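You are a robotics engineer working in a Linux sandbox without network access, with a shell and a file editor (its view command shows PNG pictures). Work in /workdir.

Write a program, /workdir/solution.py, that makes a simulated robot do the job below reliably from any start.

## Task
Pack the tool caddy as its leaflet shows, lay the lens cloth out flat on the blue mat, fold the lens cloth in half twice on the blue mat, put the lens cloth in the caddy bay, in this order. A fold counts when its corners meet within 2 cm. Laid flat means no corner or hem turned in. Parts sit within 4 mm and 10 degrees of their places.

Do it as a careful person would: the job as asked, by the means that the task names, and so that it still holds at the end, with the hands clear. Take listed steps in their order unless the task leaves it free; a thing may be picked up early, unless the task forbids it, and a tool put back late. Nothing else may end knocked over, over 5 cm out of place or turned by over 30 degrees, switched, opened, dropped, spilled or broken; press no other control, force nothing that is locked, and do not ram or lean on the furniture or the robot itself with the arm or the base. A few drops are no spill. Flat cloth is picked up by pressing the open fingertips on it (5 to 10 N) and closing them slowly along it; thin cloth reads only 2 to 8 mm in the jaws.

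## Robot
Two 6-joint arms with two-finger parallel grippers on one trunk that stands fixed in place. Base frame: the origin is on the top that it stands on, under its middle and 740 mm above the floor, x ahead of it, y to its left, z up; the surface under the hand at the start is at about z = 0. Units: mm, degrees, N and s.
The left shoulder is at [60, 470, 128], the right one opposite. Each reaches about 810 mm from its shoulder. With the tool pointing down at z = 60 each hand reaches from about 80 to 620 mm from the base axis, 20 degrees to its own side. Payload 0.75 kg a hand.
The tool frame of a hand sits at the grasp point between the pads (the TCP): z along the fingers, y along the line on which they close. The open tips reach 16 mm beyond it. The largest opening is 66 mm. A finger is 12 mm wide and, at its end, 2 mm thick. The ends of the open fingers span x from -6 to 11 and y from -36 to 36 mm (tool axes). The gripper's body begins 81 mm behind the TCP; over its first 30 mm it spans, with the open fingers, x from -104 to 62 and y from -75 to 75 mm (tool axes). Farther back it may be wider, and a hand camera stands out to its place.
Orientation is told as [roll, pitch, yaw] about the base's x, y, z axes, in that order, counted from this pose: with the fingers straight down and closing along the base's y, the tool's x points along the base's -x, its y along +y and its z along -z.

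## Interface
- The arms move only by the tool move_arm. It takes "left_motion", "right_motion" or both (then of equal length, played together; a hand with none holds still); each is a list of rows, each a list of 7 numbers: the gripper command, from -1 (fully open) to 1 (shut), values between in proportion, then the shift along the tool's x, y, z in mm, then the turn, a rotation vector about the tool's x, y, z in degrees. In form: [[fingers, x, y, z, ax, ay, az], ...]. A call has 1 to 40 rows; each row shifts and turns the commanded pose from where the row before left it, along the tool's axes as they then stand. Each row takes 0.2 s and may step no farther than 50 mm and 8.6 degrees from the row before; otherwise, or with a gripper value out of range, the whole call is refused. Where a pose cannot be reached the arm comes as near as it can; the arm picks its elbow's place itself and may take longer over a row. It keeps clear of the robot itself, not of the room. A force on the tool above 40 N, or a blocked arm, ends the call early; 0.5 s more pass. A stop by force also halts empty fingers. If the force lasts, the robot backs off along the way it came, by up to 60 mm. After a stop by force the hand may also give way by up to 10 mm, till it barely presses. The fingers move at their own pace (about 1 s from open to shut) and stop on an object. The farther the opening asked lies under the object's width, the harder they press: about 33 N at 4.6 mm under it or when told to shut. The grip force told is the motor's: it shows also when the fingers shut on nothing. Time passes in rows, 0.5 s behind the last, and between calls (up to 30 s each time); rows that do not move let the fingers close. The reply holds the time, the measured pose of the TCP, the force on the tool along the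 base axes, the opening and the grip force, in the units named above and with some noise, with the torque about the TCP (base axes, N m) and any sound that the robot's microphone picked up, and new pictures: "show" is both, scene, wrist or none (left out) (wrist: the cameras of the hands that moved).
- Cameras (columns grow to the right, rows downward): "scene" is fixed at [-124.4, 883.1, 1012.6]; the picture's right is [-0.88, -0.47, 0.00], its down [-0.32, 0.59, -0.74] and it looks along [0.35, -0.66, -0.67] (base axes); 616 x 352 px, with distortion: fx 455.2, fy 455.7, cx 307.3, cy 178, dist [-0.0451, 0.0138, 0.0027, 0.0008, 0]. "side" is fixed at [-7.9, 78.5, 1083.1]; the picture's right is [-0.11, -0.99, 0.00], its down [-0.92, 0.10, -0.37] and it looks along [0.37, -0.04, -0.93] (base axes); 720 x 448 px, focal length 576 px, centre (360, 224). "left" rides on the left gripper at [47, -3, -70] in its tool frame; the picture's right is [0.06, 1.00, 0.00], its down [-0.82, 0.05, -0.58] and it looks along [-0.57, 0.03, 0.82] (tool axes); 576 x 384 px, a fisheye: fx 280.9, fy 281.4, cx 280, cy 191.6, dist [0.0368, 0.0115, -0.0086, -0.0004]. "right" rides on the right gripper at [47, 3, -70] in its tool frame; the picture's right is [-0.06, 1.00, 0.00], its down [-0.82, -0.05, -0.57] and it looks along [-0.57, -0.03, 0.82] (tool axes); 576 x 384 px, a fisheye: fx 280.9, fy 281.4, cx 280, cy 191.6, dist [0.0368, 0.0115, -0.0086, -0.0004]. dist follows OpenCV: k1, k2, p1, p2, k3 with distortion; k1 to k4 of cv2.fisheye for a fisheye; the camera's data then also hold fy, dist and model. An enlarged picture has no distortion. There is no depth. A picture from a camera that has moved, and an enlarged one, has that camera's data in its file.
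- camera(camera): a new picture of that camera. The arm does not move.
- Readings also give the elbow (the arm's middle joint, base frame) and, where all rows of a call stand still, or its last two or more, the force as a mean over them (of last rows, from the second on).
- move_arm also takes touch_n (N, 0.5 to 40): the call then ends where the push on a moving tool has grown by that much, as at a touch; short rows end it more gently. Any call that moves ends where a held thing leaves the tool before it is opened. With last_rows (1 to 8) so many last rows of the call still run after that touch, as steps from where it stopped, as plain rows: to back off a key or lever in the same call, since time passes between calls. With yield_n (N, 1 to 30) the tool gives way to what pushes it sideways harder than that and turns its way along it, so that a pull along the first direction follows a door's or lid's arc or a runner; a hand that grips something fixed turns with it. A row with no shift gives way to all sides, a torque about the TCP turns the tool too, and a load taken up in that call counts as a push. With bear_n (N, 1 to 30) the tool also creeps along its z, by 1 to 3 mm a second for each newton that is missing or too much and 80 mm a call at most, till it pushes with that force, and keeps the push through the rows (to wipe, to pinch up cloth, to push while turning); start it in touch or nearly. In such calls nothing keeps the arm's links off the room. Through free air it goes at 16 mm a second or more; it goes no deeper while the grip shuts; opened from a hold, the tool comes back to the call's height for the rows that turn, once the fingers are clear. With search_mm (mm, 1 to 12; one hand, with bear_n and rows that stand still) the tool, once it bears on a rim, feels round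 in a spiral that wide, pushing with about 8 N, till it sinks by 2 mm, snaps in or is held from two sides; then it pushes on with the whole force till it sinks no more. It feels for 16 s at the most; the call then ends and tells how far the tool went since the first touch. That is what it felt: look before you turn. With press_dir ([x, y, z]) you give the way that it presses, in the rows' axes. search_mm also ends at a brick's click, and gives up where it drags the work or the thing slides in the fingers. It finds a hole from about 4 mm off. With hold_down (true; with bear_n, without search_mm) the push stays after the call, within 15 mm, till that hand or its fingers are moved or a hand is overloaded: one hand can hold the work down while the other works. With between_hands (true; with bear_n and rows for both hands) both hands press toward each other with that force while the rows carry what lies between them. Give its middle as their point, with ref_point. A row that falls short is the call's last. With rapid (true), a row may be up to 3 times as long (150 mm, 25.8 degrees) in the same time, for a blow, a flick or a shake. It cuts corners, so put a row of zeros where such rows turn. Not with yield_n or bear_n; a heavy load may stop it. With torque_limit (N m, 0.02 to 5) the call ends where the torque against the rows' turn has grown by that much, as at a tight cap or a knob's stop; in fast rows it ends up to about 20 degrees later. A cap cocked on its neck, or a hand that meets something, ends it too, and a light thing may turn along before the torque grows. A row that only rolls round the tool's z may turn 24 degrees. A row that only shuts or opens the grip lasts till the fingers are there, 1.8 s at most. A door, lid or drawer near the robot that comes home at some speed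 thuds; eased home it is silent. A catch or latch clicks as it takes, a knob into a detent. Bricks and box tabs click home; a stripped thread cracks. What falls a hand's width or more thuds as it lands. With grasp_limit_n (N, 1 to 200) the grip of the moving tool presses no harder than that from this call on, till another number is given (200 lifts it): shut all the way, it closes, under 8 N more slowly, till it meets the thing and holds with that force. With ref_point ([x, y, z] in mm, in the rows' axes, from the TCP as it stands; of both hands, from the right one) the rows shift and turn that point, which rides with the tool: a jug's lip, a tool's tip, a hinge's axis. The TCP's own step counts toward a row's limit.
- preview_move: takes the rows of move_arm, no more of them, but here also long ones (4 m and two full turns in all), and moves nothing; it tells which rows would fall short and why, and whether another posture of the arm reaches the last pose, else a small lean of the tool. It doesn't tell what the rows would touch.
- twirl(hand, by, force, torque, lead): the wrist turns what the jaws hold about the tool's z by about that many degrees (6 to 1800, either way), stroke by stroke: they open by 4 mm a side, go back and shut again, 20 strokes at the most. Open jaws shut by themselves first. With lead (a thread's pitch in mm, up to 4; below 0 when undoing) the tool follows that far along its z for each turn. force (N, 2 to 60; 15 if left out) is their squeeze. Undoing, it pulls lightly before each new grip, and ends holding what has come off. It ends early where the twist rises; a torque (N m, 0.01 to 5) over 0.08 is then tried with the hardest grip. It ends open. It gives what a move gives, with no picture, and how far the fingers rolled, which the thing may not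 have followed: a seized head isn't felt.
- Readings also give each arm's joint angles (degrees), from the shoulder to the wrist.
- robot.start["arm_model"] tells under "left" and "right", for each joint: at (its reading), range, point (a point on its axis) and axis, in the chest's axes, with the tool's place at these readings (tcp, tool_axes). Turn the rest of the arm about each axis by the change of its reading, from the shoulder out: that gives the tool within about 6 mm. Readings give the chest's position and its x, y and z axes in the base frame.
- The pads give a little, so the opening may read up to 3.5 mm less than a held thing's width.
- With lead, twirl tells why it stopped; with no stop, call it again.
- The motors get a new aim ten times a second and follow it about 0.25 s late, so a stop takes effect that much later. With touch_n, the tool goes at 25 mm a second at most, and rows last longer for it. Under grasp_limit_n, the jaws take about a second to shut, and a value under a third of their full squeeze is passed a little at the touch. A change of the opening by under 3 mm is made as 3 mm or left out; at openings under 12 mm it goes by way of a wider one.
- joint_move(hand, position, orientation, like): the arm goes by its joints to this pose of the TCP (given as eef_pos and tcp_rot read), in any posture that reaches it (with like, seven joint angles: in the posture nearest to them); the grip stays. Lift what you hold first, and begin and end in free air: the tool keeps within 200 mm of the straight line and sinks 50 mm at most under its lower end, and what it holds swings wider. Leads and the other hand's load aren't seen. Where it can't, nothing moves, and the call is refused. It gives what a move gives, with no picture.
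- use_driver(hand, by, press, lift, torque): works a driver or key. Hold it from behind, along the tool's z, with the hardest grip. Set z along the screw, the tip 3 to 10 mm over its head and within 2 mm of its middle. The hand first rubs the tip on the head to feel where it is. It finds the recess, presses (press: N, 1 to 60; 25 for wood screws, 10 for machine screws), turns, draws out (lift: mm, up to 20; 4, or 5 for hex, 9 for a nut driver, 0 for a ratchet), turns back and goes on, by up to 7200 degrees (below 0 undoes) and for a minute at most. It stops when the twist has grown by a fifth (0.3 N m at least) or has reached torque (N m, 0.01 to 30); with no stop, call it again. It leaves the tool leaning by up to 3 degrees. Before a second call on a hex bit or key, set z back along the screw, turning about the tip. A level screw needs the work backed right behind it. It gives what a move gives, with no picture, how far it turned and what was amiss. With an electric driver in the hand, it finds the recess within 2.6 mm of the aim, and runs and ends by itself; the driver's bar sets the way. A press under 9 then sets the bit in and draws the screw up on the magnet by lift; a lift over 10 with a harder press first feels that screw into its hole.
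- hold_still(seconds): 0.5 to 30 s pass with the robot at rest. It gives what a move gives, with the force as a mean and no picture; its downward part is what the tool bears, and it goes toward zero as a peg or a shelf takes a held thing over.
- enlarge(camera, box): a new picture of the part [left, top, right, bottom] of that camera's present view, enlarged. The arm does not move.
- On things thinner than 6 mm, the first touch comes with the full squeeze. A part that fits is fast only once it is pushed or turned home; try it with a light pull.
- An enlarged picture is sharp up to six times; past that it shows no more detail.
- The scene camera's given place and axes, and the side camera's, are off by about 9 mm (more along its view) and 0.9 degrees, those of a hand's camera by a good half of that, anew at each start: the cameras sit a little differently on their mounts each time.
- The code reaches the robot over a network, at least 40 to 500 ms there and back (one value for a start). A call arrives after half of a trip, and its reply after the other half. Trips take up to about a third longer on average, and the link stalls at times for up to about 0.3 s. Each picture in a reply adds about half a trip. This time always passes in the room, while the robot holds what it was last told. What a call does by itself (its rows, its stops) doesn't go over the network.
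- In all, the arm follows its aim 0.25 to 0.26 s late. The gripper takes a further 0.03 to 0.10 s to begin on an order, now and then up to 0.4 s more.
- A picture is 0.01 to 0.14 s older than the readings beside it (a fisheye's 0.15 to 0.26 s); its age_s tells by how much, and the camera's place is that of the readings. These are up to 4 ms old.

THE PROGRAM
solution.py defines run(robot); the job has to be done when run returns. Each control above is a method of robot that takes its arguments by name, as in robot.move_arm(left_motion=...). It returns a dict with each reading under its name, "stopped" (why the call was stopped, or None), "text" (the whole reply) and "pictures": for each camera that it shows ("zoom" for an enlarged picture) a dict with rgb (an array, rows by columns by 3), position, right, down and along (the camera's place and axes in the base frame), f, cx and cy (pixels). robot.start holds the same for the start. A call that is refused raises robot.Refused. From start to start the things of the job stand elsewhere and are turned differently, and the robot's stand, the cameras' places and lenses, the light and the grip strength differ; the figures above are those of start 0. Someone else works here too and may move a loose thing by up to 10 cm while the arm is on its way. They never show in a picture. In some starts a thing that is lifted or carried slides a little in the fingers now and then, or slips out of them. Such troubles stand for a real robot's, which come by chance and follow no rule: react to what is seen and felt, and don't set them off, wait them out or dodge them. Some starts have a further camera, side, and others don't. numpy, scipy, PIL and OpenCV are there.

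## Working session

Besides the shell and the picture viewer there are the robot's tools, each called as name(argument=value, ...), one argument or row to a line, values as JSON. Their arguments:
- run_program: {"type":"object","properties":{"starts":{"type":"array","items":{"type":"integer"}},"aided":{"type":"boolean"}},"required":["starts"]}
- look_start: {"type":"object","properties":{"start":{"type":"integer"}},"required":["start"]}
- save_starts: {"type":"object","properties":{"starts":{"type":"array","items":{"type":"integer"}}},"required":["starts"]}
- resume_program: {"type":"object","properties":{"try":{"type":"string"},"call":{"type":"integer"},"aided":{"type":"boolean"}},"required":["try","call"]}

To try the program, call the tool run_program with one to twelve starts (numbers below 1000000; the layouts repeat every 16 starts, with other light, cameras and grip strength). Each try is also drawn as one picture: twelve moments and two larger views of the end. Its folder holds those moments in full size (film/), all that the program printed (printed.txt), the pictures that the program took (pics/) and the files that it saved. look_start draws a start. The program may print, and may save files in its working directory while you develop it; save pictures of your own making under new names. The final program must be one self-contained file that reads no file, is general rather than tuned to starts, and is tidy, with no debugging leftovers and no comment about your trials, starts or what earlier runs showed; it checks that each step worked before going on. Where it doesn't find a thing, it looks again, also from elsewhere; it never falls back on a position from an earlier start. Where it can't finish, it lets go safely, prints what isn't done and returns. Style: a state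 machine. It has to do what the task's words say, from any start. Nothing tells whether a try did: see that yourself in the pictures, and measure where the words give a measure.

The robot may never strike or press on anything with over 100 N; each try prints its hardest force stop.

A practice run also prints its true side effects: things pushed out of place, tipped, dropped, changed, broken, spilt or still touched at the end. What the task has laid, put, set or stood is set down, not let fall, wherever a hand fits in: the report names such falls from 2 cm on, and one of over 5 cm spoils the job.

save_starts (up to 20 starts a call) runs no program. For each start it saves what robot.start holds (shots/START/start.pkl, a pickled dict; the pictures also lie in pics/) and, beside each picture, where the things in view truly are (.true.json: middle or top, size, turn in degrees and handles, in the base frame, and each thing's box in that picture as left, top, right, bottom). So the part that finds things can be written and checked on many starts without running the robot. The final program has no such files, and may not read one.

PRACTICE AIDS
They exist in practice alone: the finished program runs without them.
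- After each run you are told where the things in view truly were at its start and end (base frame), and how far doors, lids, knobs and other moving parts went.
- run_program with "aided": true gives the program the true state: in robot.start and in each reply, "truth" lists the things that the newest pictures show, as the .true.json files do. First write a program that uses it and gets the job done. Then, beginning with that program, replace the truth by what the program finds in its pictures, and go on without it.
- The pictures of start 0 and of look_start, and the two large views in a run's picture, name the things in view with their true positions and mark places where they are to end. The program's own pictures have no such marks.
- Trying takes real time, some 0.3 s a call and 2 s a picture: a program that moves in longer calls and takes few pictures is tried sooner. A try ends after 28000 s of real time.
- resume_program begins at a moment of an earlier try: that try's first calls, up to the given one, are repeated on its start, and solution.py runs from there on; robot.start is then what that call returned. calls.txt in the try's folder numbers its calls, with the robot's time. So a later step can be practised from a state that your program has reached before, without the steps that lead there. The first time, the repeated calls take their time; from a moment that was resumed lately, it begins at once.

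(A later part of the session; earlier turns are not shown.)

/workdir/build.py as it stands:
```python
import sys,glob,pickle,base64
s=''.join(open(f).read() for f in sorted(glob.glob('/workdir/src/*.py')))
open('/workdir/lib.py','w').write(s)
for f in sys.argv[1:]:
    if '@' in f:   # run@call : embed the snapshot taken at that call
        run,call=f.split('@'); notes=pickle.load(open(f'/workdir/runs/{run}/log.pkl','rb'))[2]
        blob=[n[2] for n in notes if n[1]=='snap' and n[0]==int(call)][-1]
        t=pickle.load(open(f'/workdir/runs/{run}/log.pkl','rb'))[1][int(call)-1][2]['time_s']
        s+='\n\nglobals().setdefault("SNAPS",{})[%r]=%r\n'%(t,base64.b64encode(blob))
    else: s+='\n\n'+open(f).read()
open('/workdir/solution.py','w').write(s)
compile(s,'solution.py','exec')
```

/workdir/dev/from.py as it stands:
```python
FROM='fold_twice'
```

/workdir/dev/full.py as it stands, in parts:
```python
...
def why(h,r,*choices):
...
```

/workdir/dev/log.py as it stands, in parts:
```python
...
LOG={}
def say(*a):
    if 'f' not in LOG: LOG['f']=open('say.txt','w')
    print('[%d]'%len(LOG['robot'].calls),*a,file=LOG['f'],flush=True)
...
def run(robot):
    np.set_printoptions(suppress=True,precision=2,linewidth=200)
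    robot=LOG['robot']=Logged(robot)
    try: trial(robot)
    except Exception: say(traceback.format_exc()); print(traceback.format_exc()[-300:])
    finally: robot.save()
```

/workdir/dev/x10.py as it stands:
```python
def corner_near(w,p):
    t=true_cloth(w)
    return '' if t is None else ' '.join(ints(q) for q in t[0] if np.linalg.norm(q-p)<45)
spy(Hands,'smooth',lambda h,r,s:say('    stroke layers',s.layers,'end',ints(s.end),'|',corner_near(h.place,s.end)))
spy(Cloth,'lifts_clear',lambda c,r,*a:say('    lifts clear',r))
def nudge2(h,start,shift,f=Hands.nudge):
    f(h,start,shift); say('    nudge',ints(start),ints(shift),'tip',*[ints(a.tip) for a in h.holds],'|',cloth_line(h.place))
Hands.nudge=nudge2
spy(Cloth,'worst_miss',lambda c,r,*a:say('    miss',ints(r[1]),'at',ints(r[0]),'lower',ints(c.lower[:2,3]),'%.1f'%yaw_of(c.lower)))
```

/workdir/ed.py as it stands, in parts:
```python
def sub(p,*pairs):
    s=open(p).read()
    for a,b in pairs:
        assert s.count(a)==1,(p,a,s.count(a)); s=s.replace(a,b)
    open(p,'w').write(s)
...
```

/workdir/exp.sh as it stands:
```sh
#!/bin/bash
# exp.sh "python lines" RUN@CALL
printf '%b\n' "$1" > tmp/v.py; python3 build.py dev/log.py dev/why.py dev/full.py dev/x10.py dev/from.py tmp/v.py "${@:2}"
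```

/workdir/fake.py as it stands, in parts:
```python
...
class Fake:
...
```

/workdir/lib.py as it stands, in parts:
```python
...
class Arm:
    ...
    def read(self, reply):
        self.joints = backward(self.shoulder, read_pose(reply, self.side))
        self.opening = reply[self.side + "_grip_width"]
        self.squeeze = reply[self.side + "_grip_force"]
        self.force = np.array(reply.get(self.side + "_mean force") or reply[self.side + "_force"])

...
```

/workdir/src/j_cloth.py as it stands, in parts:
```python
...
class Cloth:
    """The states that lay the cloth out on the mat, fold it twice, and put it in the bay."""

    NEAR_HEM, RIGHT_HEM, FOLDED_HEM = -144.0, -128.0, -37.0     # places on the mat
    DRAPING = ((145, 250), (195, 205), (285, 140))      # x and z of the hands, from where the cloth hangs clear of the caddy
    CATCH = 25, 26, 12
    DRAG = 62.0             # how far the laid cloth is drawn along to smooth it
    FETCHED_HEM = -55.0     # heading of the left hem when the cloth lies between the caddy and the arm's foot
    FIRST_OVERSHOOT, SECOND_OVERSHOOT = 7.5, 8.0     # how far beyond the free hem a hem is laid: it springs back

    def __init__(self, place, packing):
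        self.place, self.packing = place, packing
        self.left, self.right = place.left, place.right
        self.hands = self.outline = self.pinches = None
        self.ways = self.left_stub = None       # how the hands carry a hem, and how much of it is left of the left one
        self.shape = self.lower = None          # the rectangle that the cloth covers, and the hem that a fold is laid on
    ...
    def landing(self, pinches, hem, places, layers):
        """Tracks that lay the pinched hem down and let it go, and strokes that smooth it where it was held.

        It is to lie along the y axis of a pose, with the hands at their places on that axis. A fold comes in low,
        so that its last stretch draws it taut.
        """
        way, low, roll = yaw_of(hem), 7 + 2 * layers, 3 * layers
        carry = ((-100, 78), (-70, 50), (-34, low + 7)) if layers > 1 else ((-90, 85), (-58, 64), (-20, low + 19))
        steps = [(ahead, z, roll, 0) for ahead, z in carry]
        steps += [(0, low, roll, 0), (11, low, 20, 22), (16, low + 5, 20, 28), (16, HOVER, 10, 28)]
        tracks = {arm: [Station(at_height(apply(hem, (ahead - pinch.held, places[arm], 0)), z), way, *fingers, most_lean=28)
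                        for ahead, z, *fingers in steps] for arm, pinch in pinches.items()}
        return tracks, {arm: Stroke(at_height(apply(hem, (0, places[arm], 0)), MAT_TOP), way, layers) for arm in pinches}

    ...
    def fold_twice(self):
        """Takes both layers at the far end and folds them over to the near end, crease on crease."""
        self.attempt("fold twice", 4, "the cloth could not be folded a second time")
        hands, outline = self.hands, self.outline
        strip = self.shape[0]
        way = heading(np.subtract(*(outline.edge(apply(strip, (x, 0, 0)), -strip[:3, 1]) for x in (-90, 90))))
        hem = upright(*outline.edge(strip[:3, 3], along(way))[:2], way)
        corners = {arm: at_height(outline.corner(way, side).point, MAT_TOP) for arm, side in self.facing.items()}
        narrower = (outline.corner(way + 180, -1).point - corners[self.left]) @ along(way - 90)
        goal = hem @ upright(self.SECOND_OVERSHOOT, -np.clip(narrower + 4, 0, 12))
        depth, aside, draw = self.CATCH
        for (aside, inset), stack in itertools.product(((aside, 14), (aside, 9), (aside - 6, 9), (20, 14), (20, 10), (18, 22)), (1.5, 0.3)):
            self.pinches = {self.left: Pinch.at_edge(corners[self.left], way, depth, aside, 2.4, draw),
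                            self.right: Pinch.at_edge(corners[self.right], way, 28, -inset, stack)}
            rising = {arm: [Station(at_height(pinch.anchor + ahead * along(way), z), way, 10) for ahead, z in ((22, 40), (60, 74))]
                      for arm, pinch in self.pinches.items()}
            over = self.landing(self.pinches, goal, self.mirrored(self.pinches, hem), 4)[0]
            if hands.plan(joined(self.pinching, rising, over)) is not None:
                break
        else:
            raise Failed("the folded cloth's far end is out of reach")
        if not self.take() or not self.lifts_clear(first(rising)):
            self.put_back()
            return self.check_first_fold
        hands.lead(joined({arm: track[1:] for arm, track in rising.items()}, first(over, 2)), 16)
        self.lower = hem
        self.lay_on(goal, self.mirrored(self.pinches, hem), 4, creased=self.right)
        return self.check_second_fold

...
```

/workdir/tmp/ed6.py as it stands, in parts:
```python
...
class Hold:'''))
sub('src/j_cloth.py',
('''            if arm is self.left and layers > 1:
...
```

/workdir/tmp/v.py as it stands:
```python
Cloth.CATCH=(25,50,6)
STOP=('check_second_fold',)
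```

View /workdir/tmp/a.png

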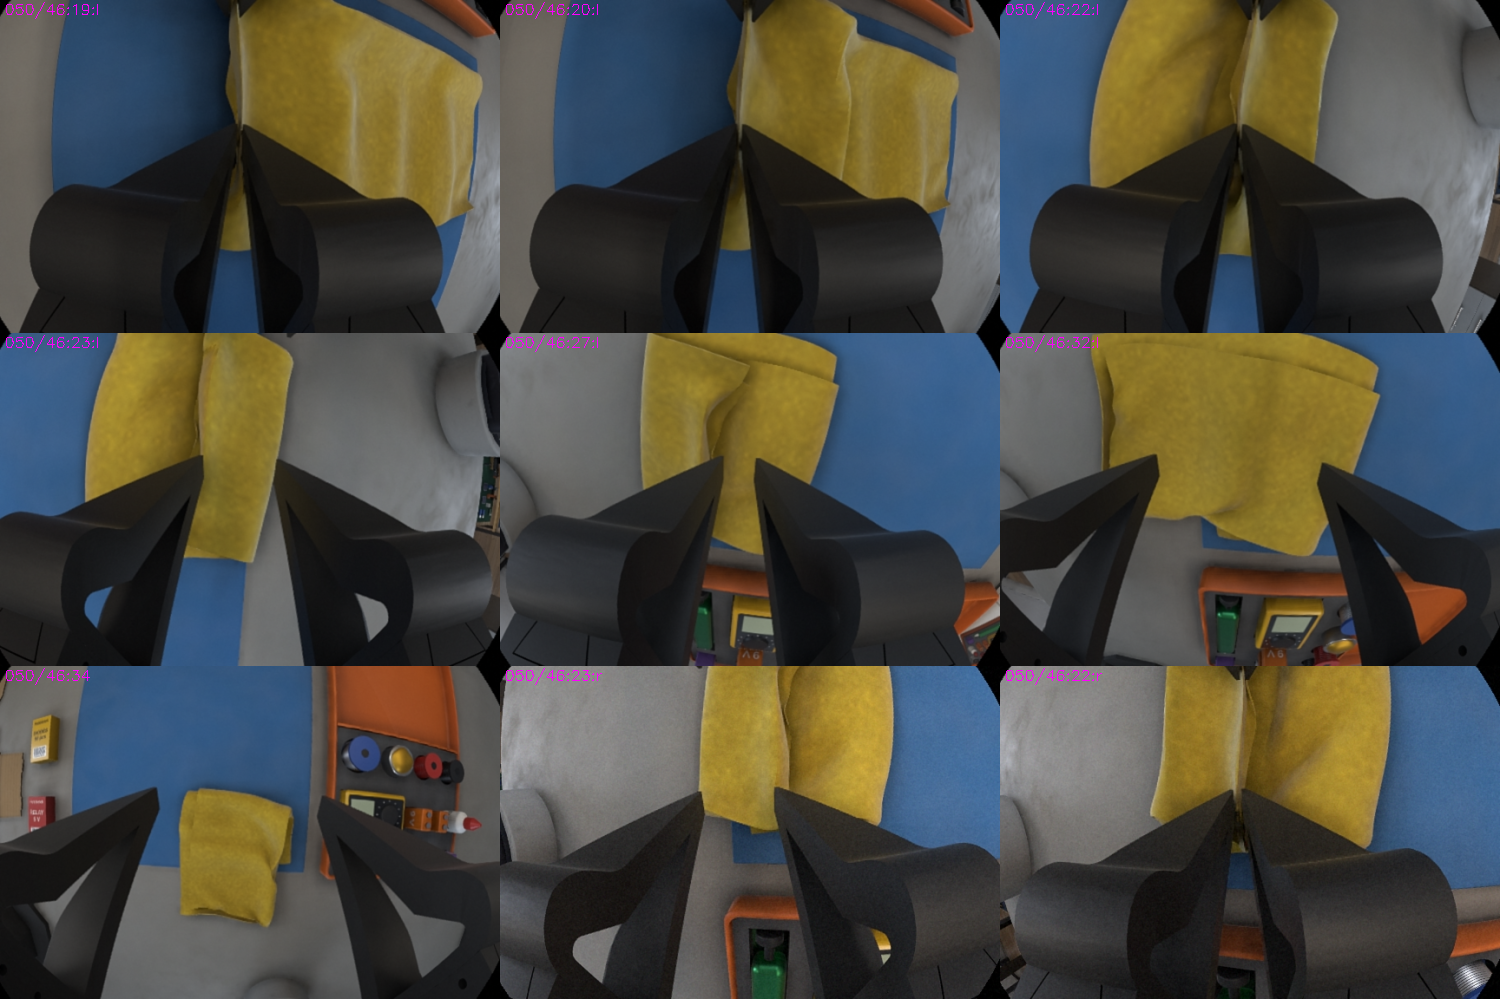

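```bash
cd /workdir
PYTHONPATH=.:$PYTHONPATH python3 - <<'E'
from ed import *
sub('src/j_cloth.py',("    CATCH = 25, 26, 12\n","    CATCH = 25, 26, 12\n    TRAIL = 35.0\n"),
("""        carry = ((-100, 78), (-70, 50), (-34, low + 7)) if layers > 1 else ((-90, 85), (-58, 64), (-20, low + 19))
        steps = [(ahead, z, roll, 0) for ahead, z in carry]
""","""        carry = ((-100, 78), (-70, 50), (-34, low + 7)) if layers > 1 else ((-90, 85), (-58, 64), (-20, low + 19))
        rolls = -self.TRAIL * np.array([1, 0.8, 0.3]) if layers > 2 else [roll] * 3
        steps = [(ahead, z, slant, 0) for (ahead, z), slant in zip(carry, rolls)]
"""),
("way, 10) for ahead, z in ((22, 40), (60, 74))]","way, -share * self.TRAIL)\n                            for ahead, z, share in ((22, 40, 0.5), (60, 74, 1))]"))
E
sed -i 's/^FROM=.*/FROM="fold_twice"\nCloth.worst_miss0=Cloth.worst_miss\nCloth.worst_miss=lambda c,l:(c.worst_miss0(l)[0],c.worst_miss0(l)[1]*(l<200))/' dev/from.py; cat dev/from.py
./exp.sh "Cloth.CATCH=(25,50,6)\nSTOP=('check_second_fold',)" 037_start46@299
```

```text
FROM="fold_twice"
Cloth.worst_miss0=Cloth.worst_miss
Cloth.worst_miss=lambda c,l:(c.worst_miss0(l)[0],c.worst_miss0(l)[1]*(l<200))
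```

resume_program(
  try="037_start46",
  call=299,
  aided=true,
)

```text
start 46: the program ran to its end; ended at 966 s after 3 calls; force stops 0; side effects: none; picture: runs/051_start46/film.png
truly, at the start (base frame, mm): solder pump middle [496.0, -362.0, 11.0], turned -86.0 degrees; tip pack middle [363.0, -299.0, 17.0], turned 78.0 degrees; pocket multimeter middle [131.0, -189.0, 15.0], turned -59.0 degrees; meter battery middle [634.0, -433.0, 24.0], turned -83.0 degrees; meter battery middle [579.0, -488.0, 24.0], turned -126.0 degrees; flux bottle middle [416.0, -305.0, 39.0], turned 49.0 degrees; solder spool middle [164.0, -296.0, 15.0], turned -92.0 degrees; tip cleaner middle [393.0, -405.0, 14.0], turned -141.0 degrees; wire spool middle [554.0, -356.0, 17.0], turned -2.0 degrees; wire spool middle [642.0, -568.0, 17.0], turned 12.0 degrees; lens cloth middle [301.0, -527.0, 11.0], its own corners [[187.0, -462.0, 1.0], [182.0, -575.0, 1.0], [423.0, -572.0, 1.0], [420.0, -494.0, 1.0]], 42% lying open; blue mat top [370.0, 140.0, 2.0], turned -90.0 degrees; caddy bay top [482.0, -140.0, 7.0], turned -90.0 degrees; brown mailer right back ear middle [402.0, 501.0, 2.0], turned to 0.0 degrees (shut 90.0, open 0.0); brown mailer right wall top middle [320.0, 460.0, 2.0], turned to 0.0 degrees (shut 90.0, open 0.0); brown mailer right outer wall middle [320.0, 492.0, 2.0], turned to -0.0 degrees (shut 90.0, open 0.0)
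truly, at the end (base frame, mm): solder pump middle [239.0, -118.0, 23.0], turned -90.0 degrees; tip pack middle [239.0, -218.0, 29.0], turned 90.0 degrees; pocket multimeter middle [295.0, -88.0, 27.0], turned -90.0 degrees; meter battery middle [293.0, -182.0, 36.0], turned 90.0 degrees; meter battery middle [294.0, -151.0, 36.0], turned -90.0 degrees; flux bottle middle [295.0, -218.0, 51.0], turned 78.0 degrees; solder spool middle [362.0, -66.0, 27.0], turned -103.0 degrees; tip cleaner middle [362.0, -120.0, 26.0], turned -112.0 degrees; wire spool middle [362.0, -169.0, 29.0], turned 67.0 degrees; wire spool middle [363.0, -216.0, 29.0], turned 78.0 degrees; lens cloth middle [346.0, 71.0, 5.0], its own corners [[227.0, 128.0, 4.0], [465.0, 124.0, 3.0], [463.0, 137.0, 12.0], [223.0, 123.0, 15.0]], 53% lying open; blue mat top [370.0, 140.0, 2.0], turned -90.0 degrees; caddy bay top [482.0, -140.0, 7.0], turned -90.0 degrees; tool caddy middle [392.0, -140.0, 14.0], turned -90.0 degrees; diode box middle [380.0, 345.0, 11.0], turned -86.0 degrees; caddy leaflet middle [692.0, -130.0, 133.0], turned -90.0 degrees
truly, parts that move: brown mailer right back ear turns from 90 (shut) to 0 (open) degrees: 0 at the start, 0 to 0 on the way, 0 at the end; brown mailer right wall top turns from 90 (shut) to 0 (open) degrees: 0 at the start, 0 to 0 on the way, 0 at the end; brown mailer right outer wall turns from 90 (shut) to 0 (open) degrees: -0 at the start, -0 to -0 on the way, -0 at the end
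FAILED the folded cloth's far end is out of reach
{} 965
```

```bash
cd /workdir && cat > last.sh <<'E'
#!/bin/bash
d=$(ls -d runs/0[5-9]* | tail -1); echo $d $(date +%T); grep -v why $d/say.txt | awk '/>> fold_twice/{f=1} f' | grep -E "plan|lead|pinch|clear|FAIL|Error|stop|overview" | sed -e 's/ F-\?[0-9]*,[-0-9,]*//g' -e 's/ open.*//' -e 's/    */ /' | cut -c1-150
E
chmod +x last.sh; ./last.sh
```

```text
runs/051_start46 14:22:23
[3] plan None False
[3] plan None False
[3] plan None False
[3] plan None False
[3] plan None False
[3] plan None False
[3] plan None False
[3] plan None False
[3] plan None False
[3] plan None False
[3] plan None False
[3] plan None False
[3] FAILED the folded cloth's far end is out of reach
```

```bash
cd /workdir && grep why runs/051_start46/say.txt | head -6; cat > dry2.sh <<'E'
#!/bin/bash
printf '%b\n' "$1" > tmp/v.py; python3 build.py dev/log.py dev/why.py dev/full.py dev/x10.py tmp/v.py; python3 - <<'F' 2>&1 | grep -v '^{}' | tail -5
import sys; sys.argv=['x']
exec(open('dryc.py').read().split("for s in map")[0])
S.FROM='inspect'
for s in (1,0,7):
    S.LOG['f']=open(f'tmp/dry{s}.txt','w'); S.run(Fake(s))
F
for s in 1 0 7; do awk '/>> fold_once/{f=1} f' tmp/dry$s.txt | grep -E "plan 0 .*'r'.*'l'|plan [01] .*'l'.*'r'|fitted .* aside -?[1-9]" | sed -e 's/.*plan . //' -e 's/.*aside//' | tr '\n' ' '; echo; done
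E
chmod +x dry2.sh; grep -v '^def inspect2\|^inspect2\|^    r=f(c)\|FORCE_TURN\|^    return r$' dev/why.py > /dev/null; ./dry2.sh "Cloth.TRAIL=35"; grep why tmp/dry0.txt | tail -6
```

```text
[3]   why left 1 -4..40 0..40 -40..40 -40..40 -40..32 -40..40 -40..40 -40..40 -40..40 -40..40 -40..40 -40..40
[3]   why left -1 -36..4 -36..4 -40..40 -40..40 -28..-24 -40..-24 -40..-24 -40..8 -40..40 -40..40 -40..40 -40..40
[3]   why pts 461,85,2 438,84,2 461,85,47 422,84,40 384,83,74 353,82,78 323,82,50 287,81,22 253,80,15 242,80,15 237,80,20 237,80,45
[3]   why right 1 -36..-28 -36..-24 -40..12 -40..16 -36..-24 reach reach -40..-8 -40..40 -40..40 -40..40 -40..40
[3]   why right -1 28..40 28..40 -8..40 -28..40 -36..36 -40..40 -40..40 -40..40 -40..40 -40..40 -40..40 -40..40
[3]   why pts 470,29,2 451,28,2 470,29,47 429,28,40 391,27,74 353,26,78 323,26,50 287,25,22 253,24,15 242,24,15 237,24,20 237,24,45
FAILED the folded cloth's far end is out of reach
FAILED the folded cloth's far end is out of reach
FAILED the folded cloth's far end is out of reach
[('l', -1, 0), ('r', -1, 4)]  -12  12 
 -12  12 
 -12  12 
[30]   why left 1 -16..40 -20..40 -40..40 -40..40 -40..28 -40..40 -40..40 -40..40 -40..40 -40..40 -40..40 -40..40
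[30]   why left -1 -36..20 -36..20 -40..40 -40..40 -20..-16 -24..-24 reach -40..12 -40..40 -40..40 -40..40 -40..40
[30]   why pts 459,135,2 430,135,2 459,135,47 420,135,40 382,135,74 351,139,78 321,139,50 285,139,22 251,139,15 240,139,15 235,139,20 235,139,45
[30]   why right 1 -32..-28 -32..-24 -40..8 -40..12 -28..-28 reach reach -40..-4 -40..40 -40..24 -40..24 -40..24
[30]   why right -1 32..40 28..40 -4..40 -20..40 -28..40 -40..40 -40..40 -40..40 -24..40 -24..40 -24..40 -24..40
[30]   why pts 458,56,2 439,56,2 458,56,47 417,56,40 379,56,74 345,60,78 315,60,50 279,60,22 245,60,15 234,60,15 229,60,20 229,60,45
```

```bash
cd /workdir && sed -n 243,260p src/c_robot.py; grep -n "JOINT_LOW\b.*=\|FULL_STRETCH =" src/*.py; sed -n '/^def fingers_at/,/^    return/p' src/*.py; for t in 25 18 10; do ./dry2.sh "Cloth.TRAIL=$t"; done
```

```text
    def tip(self):
        return apply(self.pose, TIP)

    @property
    def solids(self):
        return hand_solids(self.pose, self.opening)

    def reaches(self, pose):
        joints = self.calibration.joints(self.side, pose)
        return bool((joints >= JOINT_LOW).all() and (joints <= JOINT_HIGH).all())

    def stretch(self, pose):
        """Distance from the shoulder to the wrist."""
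        return np.linalg.norm(pose[:3, 3] - HAND_LENGTH * pose[:3, 2] - self.shoulder)

    def at_ease(self, pose):
        return self.stretch(pose) < FULL_STRETCH and self.reaches(pose)

src/c_robot.py:6:JOINT_LOW = np.array([-170.0, -100.0, 15.0, -80.0, 8.0, -168.0])
src/c_robot.py:8:WIDEST, FULL_STRETCH = 66.0, 588.0
src/c_robot.py:252:        return bool((joints >= JOINT_LOW).all() and (joints <= JOINT_HIGH).all())
def fingers_at(point, yaw, lean=0.0, roll=0.0, opening=0.0):
    """Tool pose with the fingertips' middle over a point and their lowest corner at its height.

    The fingers lean toward where the camera looks, and roll to the left of that.
    """
    ahead = about_z(yaw)[:, 0]
    rotation = turn(ahead * roll) @ hand_pose((0, 0, 0), yaw, ahead[:2] * lean)[:3, :3]
    lift = 5 * abs(rotation[2, 0]) + opening / 2 * abs(rotation[2, 1])
    return frame(point + lift * UP - rotation @ TIP, rotation)
[('l', -1, 0), ('r', -1, 4)]  -12  12 [('l', -1, -12), ('r', 1, -20)]  26  -14 
 -12  12 [('l', -1, -16), ('r', -1, 32)]  26  -14 
 -12  12 [('l', -1, -8), ('r', 1, -24)]  26  -14 
[('l', -1, 0), ('r', -1, 4)]  -12  12 [('l', -1, -24), ('r', 1, -8)]  26  -14 
 -12  12 [('l', -1, -16), ('r', -1, 32)]  26  -14 
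 -12  12 [('l', -1, -8), ('r', 1, -24)]  26  -14 
[('l', -1, 0), ('r', -1, 4)]  -12  12 [('l', -1, -24), ('r', 1, -8)]  26  -14 
 -12  12 [('l', -1, -16), ('r', -1, 32)]  26  -14 
 -12  12 [('l', -1, -8), ('r', 1, -24)]  26  -14 
```

```bash
cd /workdir && PYTHONPATH=.:$PYTHONPATH python3 - <<'E'
from ed import *
sub('src/j_cloth.py',("    TRAIL = 35.0\n","    TRAIL = 15.0\n    RISE = (10, 40), (40, 80), (75, 110)\n    CARRY = (-100, 112), (-64, 72)\n"),
("""        rolls = -self.TRAIL * np.array([1, 0.8, 0.3]) if layers > 2 else [roll] * 3
""","""        if layers > 2:
            carry = self.CARRY + carry[2:]
        rolls = -self.TRAIL * np.array([1, 1, 0.3]) if layers > 2 else [roll] * 3
"""),
("""way, -share * self.TRAIL)
                            for ahead, z, share in ((22, 40, 0.5), (60, 74, 1))]""","""way, -self.TRAIL * z / 110)
                            for ahead, z in self.RISE]"""))
E
./dry2.sh "Cloth.CATCH=(25,50,6)"; ./dry2.sh ""; ./exp.sh "Cloth.CATCH=(25,50,6)\nSTOP=('check_second_fold',)" 037_start46@299
```

```text
[('l', -1, 0), ('r', -1, 4)]  -12  12 [('l', -1, -24), ('r', 1, -24)]  50  -14 
 -12  12 [('l', -1, -28), ('r', -1, 32)]  50  -14 
 -12  12 [('l', -1, -24), ('r', 1, -24)]  50  -14 
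[('l', -1, 0), ('r', -1, 4)]  -12  12 [('l', -1, -24), ('r', 1, -8)]  26  -14 
 -12  12 [('l', -1, -16), ('r', -1, 32)]  26  -14 
 -12  12 [('l', -1, -8), ('r', 1, -24)]  26  -14 
```

```bash
cd /workdir; ls; cat last.sh; cat exp.sh
```

```text
aik.py
ba.py
ba2.py
ba3.py
build.py
calls.py
cover.py
crops.py
dev
dry10.py
dry2.sh
dryc.py
dryp.py
ed.py
err.py
exp.sh
f2.py
fake.py
fing.py
fingfit.py
flat.py
fric.py
fric2.py
fric3.py
fric4.py
geo.py
go.sh
hdata.py
hev.py
kin.py
last.sh
lay.py
lib.py
m.py
mont.py
off.py
pdata.py
pic.py
pics
res.py
runs
shots
solution.py
src
src_036
src_046
src_047
src_048
start0
t_cal.py
tmp
tune.py
tv.py
tv2.py
z.py
zc.py
#!/bin/bash
d=$(ls -d runs/0[5-9]* | tail -1); echo $d $(date +%T); grep -v why $d/say.txt | awk '/>> fold_twice/{f=1} f' | grep -E "plan|lead|pinch|clear|FAIL|Error|stop|overview" | sed -e 's/ F-\?[0-9]*,[-0-9,]*//g' -e 's/ open.*//' -e 's/    */ /' | cut -c1-150
#!/bin/bash
# exp.sh "python lines" RUN@CALL
printf '%b\n' "$1" > tmp/v.py; python3 build.py dev/log.py dev/why.py dev/full.py dev/x10.py dev/from.py tmp/v.py "${@:2}"
```

resume_program(
  try="037_start46",
  call=299,
  aided=true,
)

```text
start 46: the program ran to its end; ended at 1147 s after 57 calls; force stops 0; side effects: none; picture: runs/052_start46/film.png
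truly, at the start (base frame, mm): solder pump middle [496.0, -362.0, 11.0], turned -86.0 degrees; tip pack middle [363.0, -299.0, 17.0], turned 78.0 degrees; pocket multimeter middle [131.0, -189.0, 15.0], turned -59.0 degrees; meter battery middle [634.0, -433.0, 24.0], turned -83.0 degrees; meter battery middle [579.0, -488.0, 24.0], turned -126.0 degrees; flux bottle middle [416.0, -305.0, 39.0], turned 49.0 degrees; solder spool middle [164.0, -296.0, 15.0], turned -92.0 degrees; tip cleaner middle [393.0, -405.0, 14.0], turned -141.0 degrees; wire spool middle [554.0, -356.0, 17.0], turned -2.0 degrees; wire spool middle [642.0, -568.0, 17.0], turned 12.0 degrees; lens cloth middle [301.0, -527.0, 11.0], its own corners [[187.0, -462.0, 1.0], [182.0, -575.0, 1.0], [423.0, -572.0, 1.0], [420.0, -494.0, 1.0]], 42% lying open; blue mat top [370.0, 140.0, 2.0], turned -90.0 degrees; caddy bay top [482.0, -140.0, 7.0], turned -90.0 degrees; brown mailer right back ear middle [402.0, 501.0, 2.0], turned to 0.0 degrees (shut 90.0, open 0.0); brown mailer right wall top middle [320.0, 460.0, 2.0], turned to 0.0 degrees (shut 90.0, open 0.0); brown mailer right outer wall middle [320.0, 492.0, 2.0], turned to -0.0 degrees (shut 90.0, open 0.0)
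truly, at the end (base frame, mm): solder pump middle [239.0, -118.0, 23.0], turned -90.0 degrees; tip pack middle [239.0, -218.0, 29.0], turned 90.0 degrees; pocket multimeter middle [295.0, -88.0, 27.0], turned -90.0 degrees; meter battery middle [293.0, -182.0, 36.0], turned 90.0 degrees; meter battery middle [294.0, -151.0, 36.0], turned -90.0 degrees; flux bottle middle [295.0, -218.0, 51.0], turned 78.0 degrees; solder spool middle [362.0, -66.0, 27.0], turned -103.0 degrees; tip cleaner middle [362.0, -120.0, 26.0], turned -112.0 degrees; wire spool middle [362.0, -169.0, 29.0], turned 67.0 degrees; wire spool middle [363.0, -216.0, 29.0], turned 78.0 degrees; lens cloth middle [345.0, 65.0, 7.0], its own corners [[227.0, 125.0, 4.0], [442.0, 96.0, 3.0], [457.0, 114.0, 8.0], [228.0, 120.0, 15.0]], 47% lying open; blue mat top [370.0, 140.0, 2.0], turned -90.0 degrees; caddy bay top [482.0, -140.0, 7.0], turned -90.0 degrees; tool caddy middle [392.0, -140.0, 14.0], turned -90.0 degrees; clock leaflet middle [638.0, 100.0, 713.0], turned -90.0 degrees; diode box middle [380.0, 345.0, 11.0], turned -86.0 degrees
truly, parts that move: brown mailer right back ear turns from 90 (shut) to 0 (open) degrees: 0 at the start, 0 to 0 on the way, 0 at the end; brown mailer right wall top turns from 90 (shut) to 0 (open) degrees: 0 at the start, 0 to 0 on the way, 0 at the end; brown mailer right outer wall turns from 90 (shut) to 0 (open) degrees: -0 at the start, -0 to -0 on the way, -0 at the end
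FAILED the cloth could not be folded a second time
{'fold twice': 5} 1146
```

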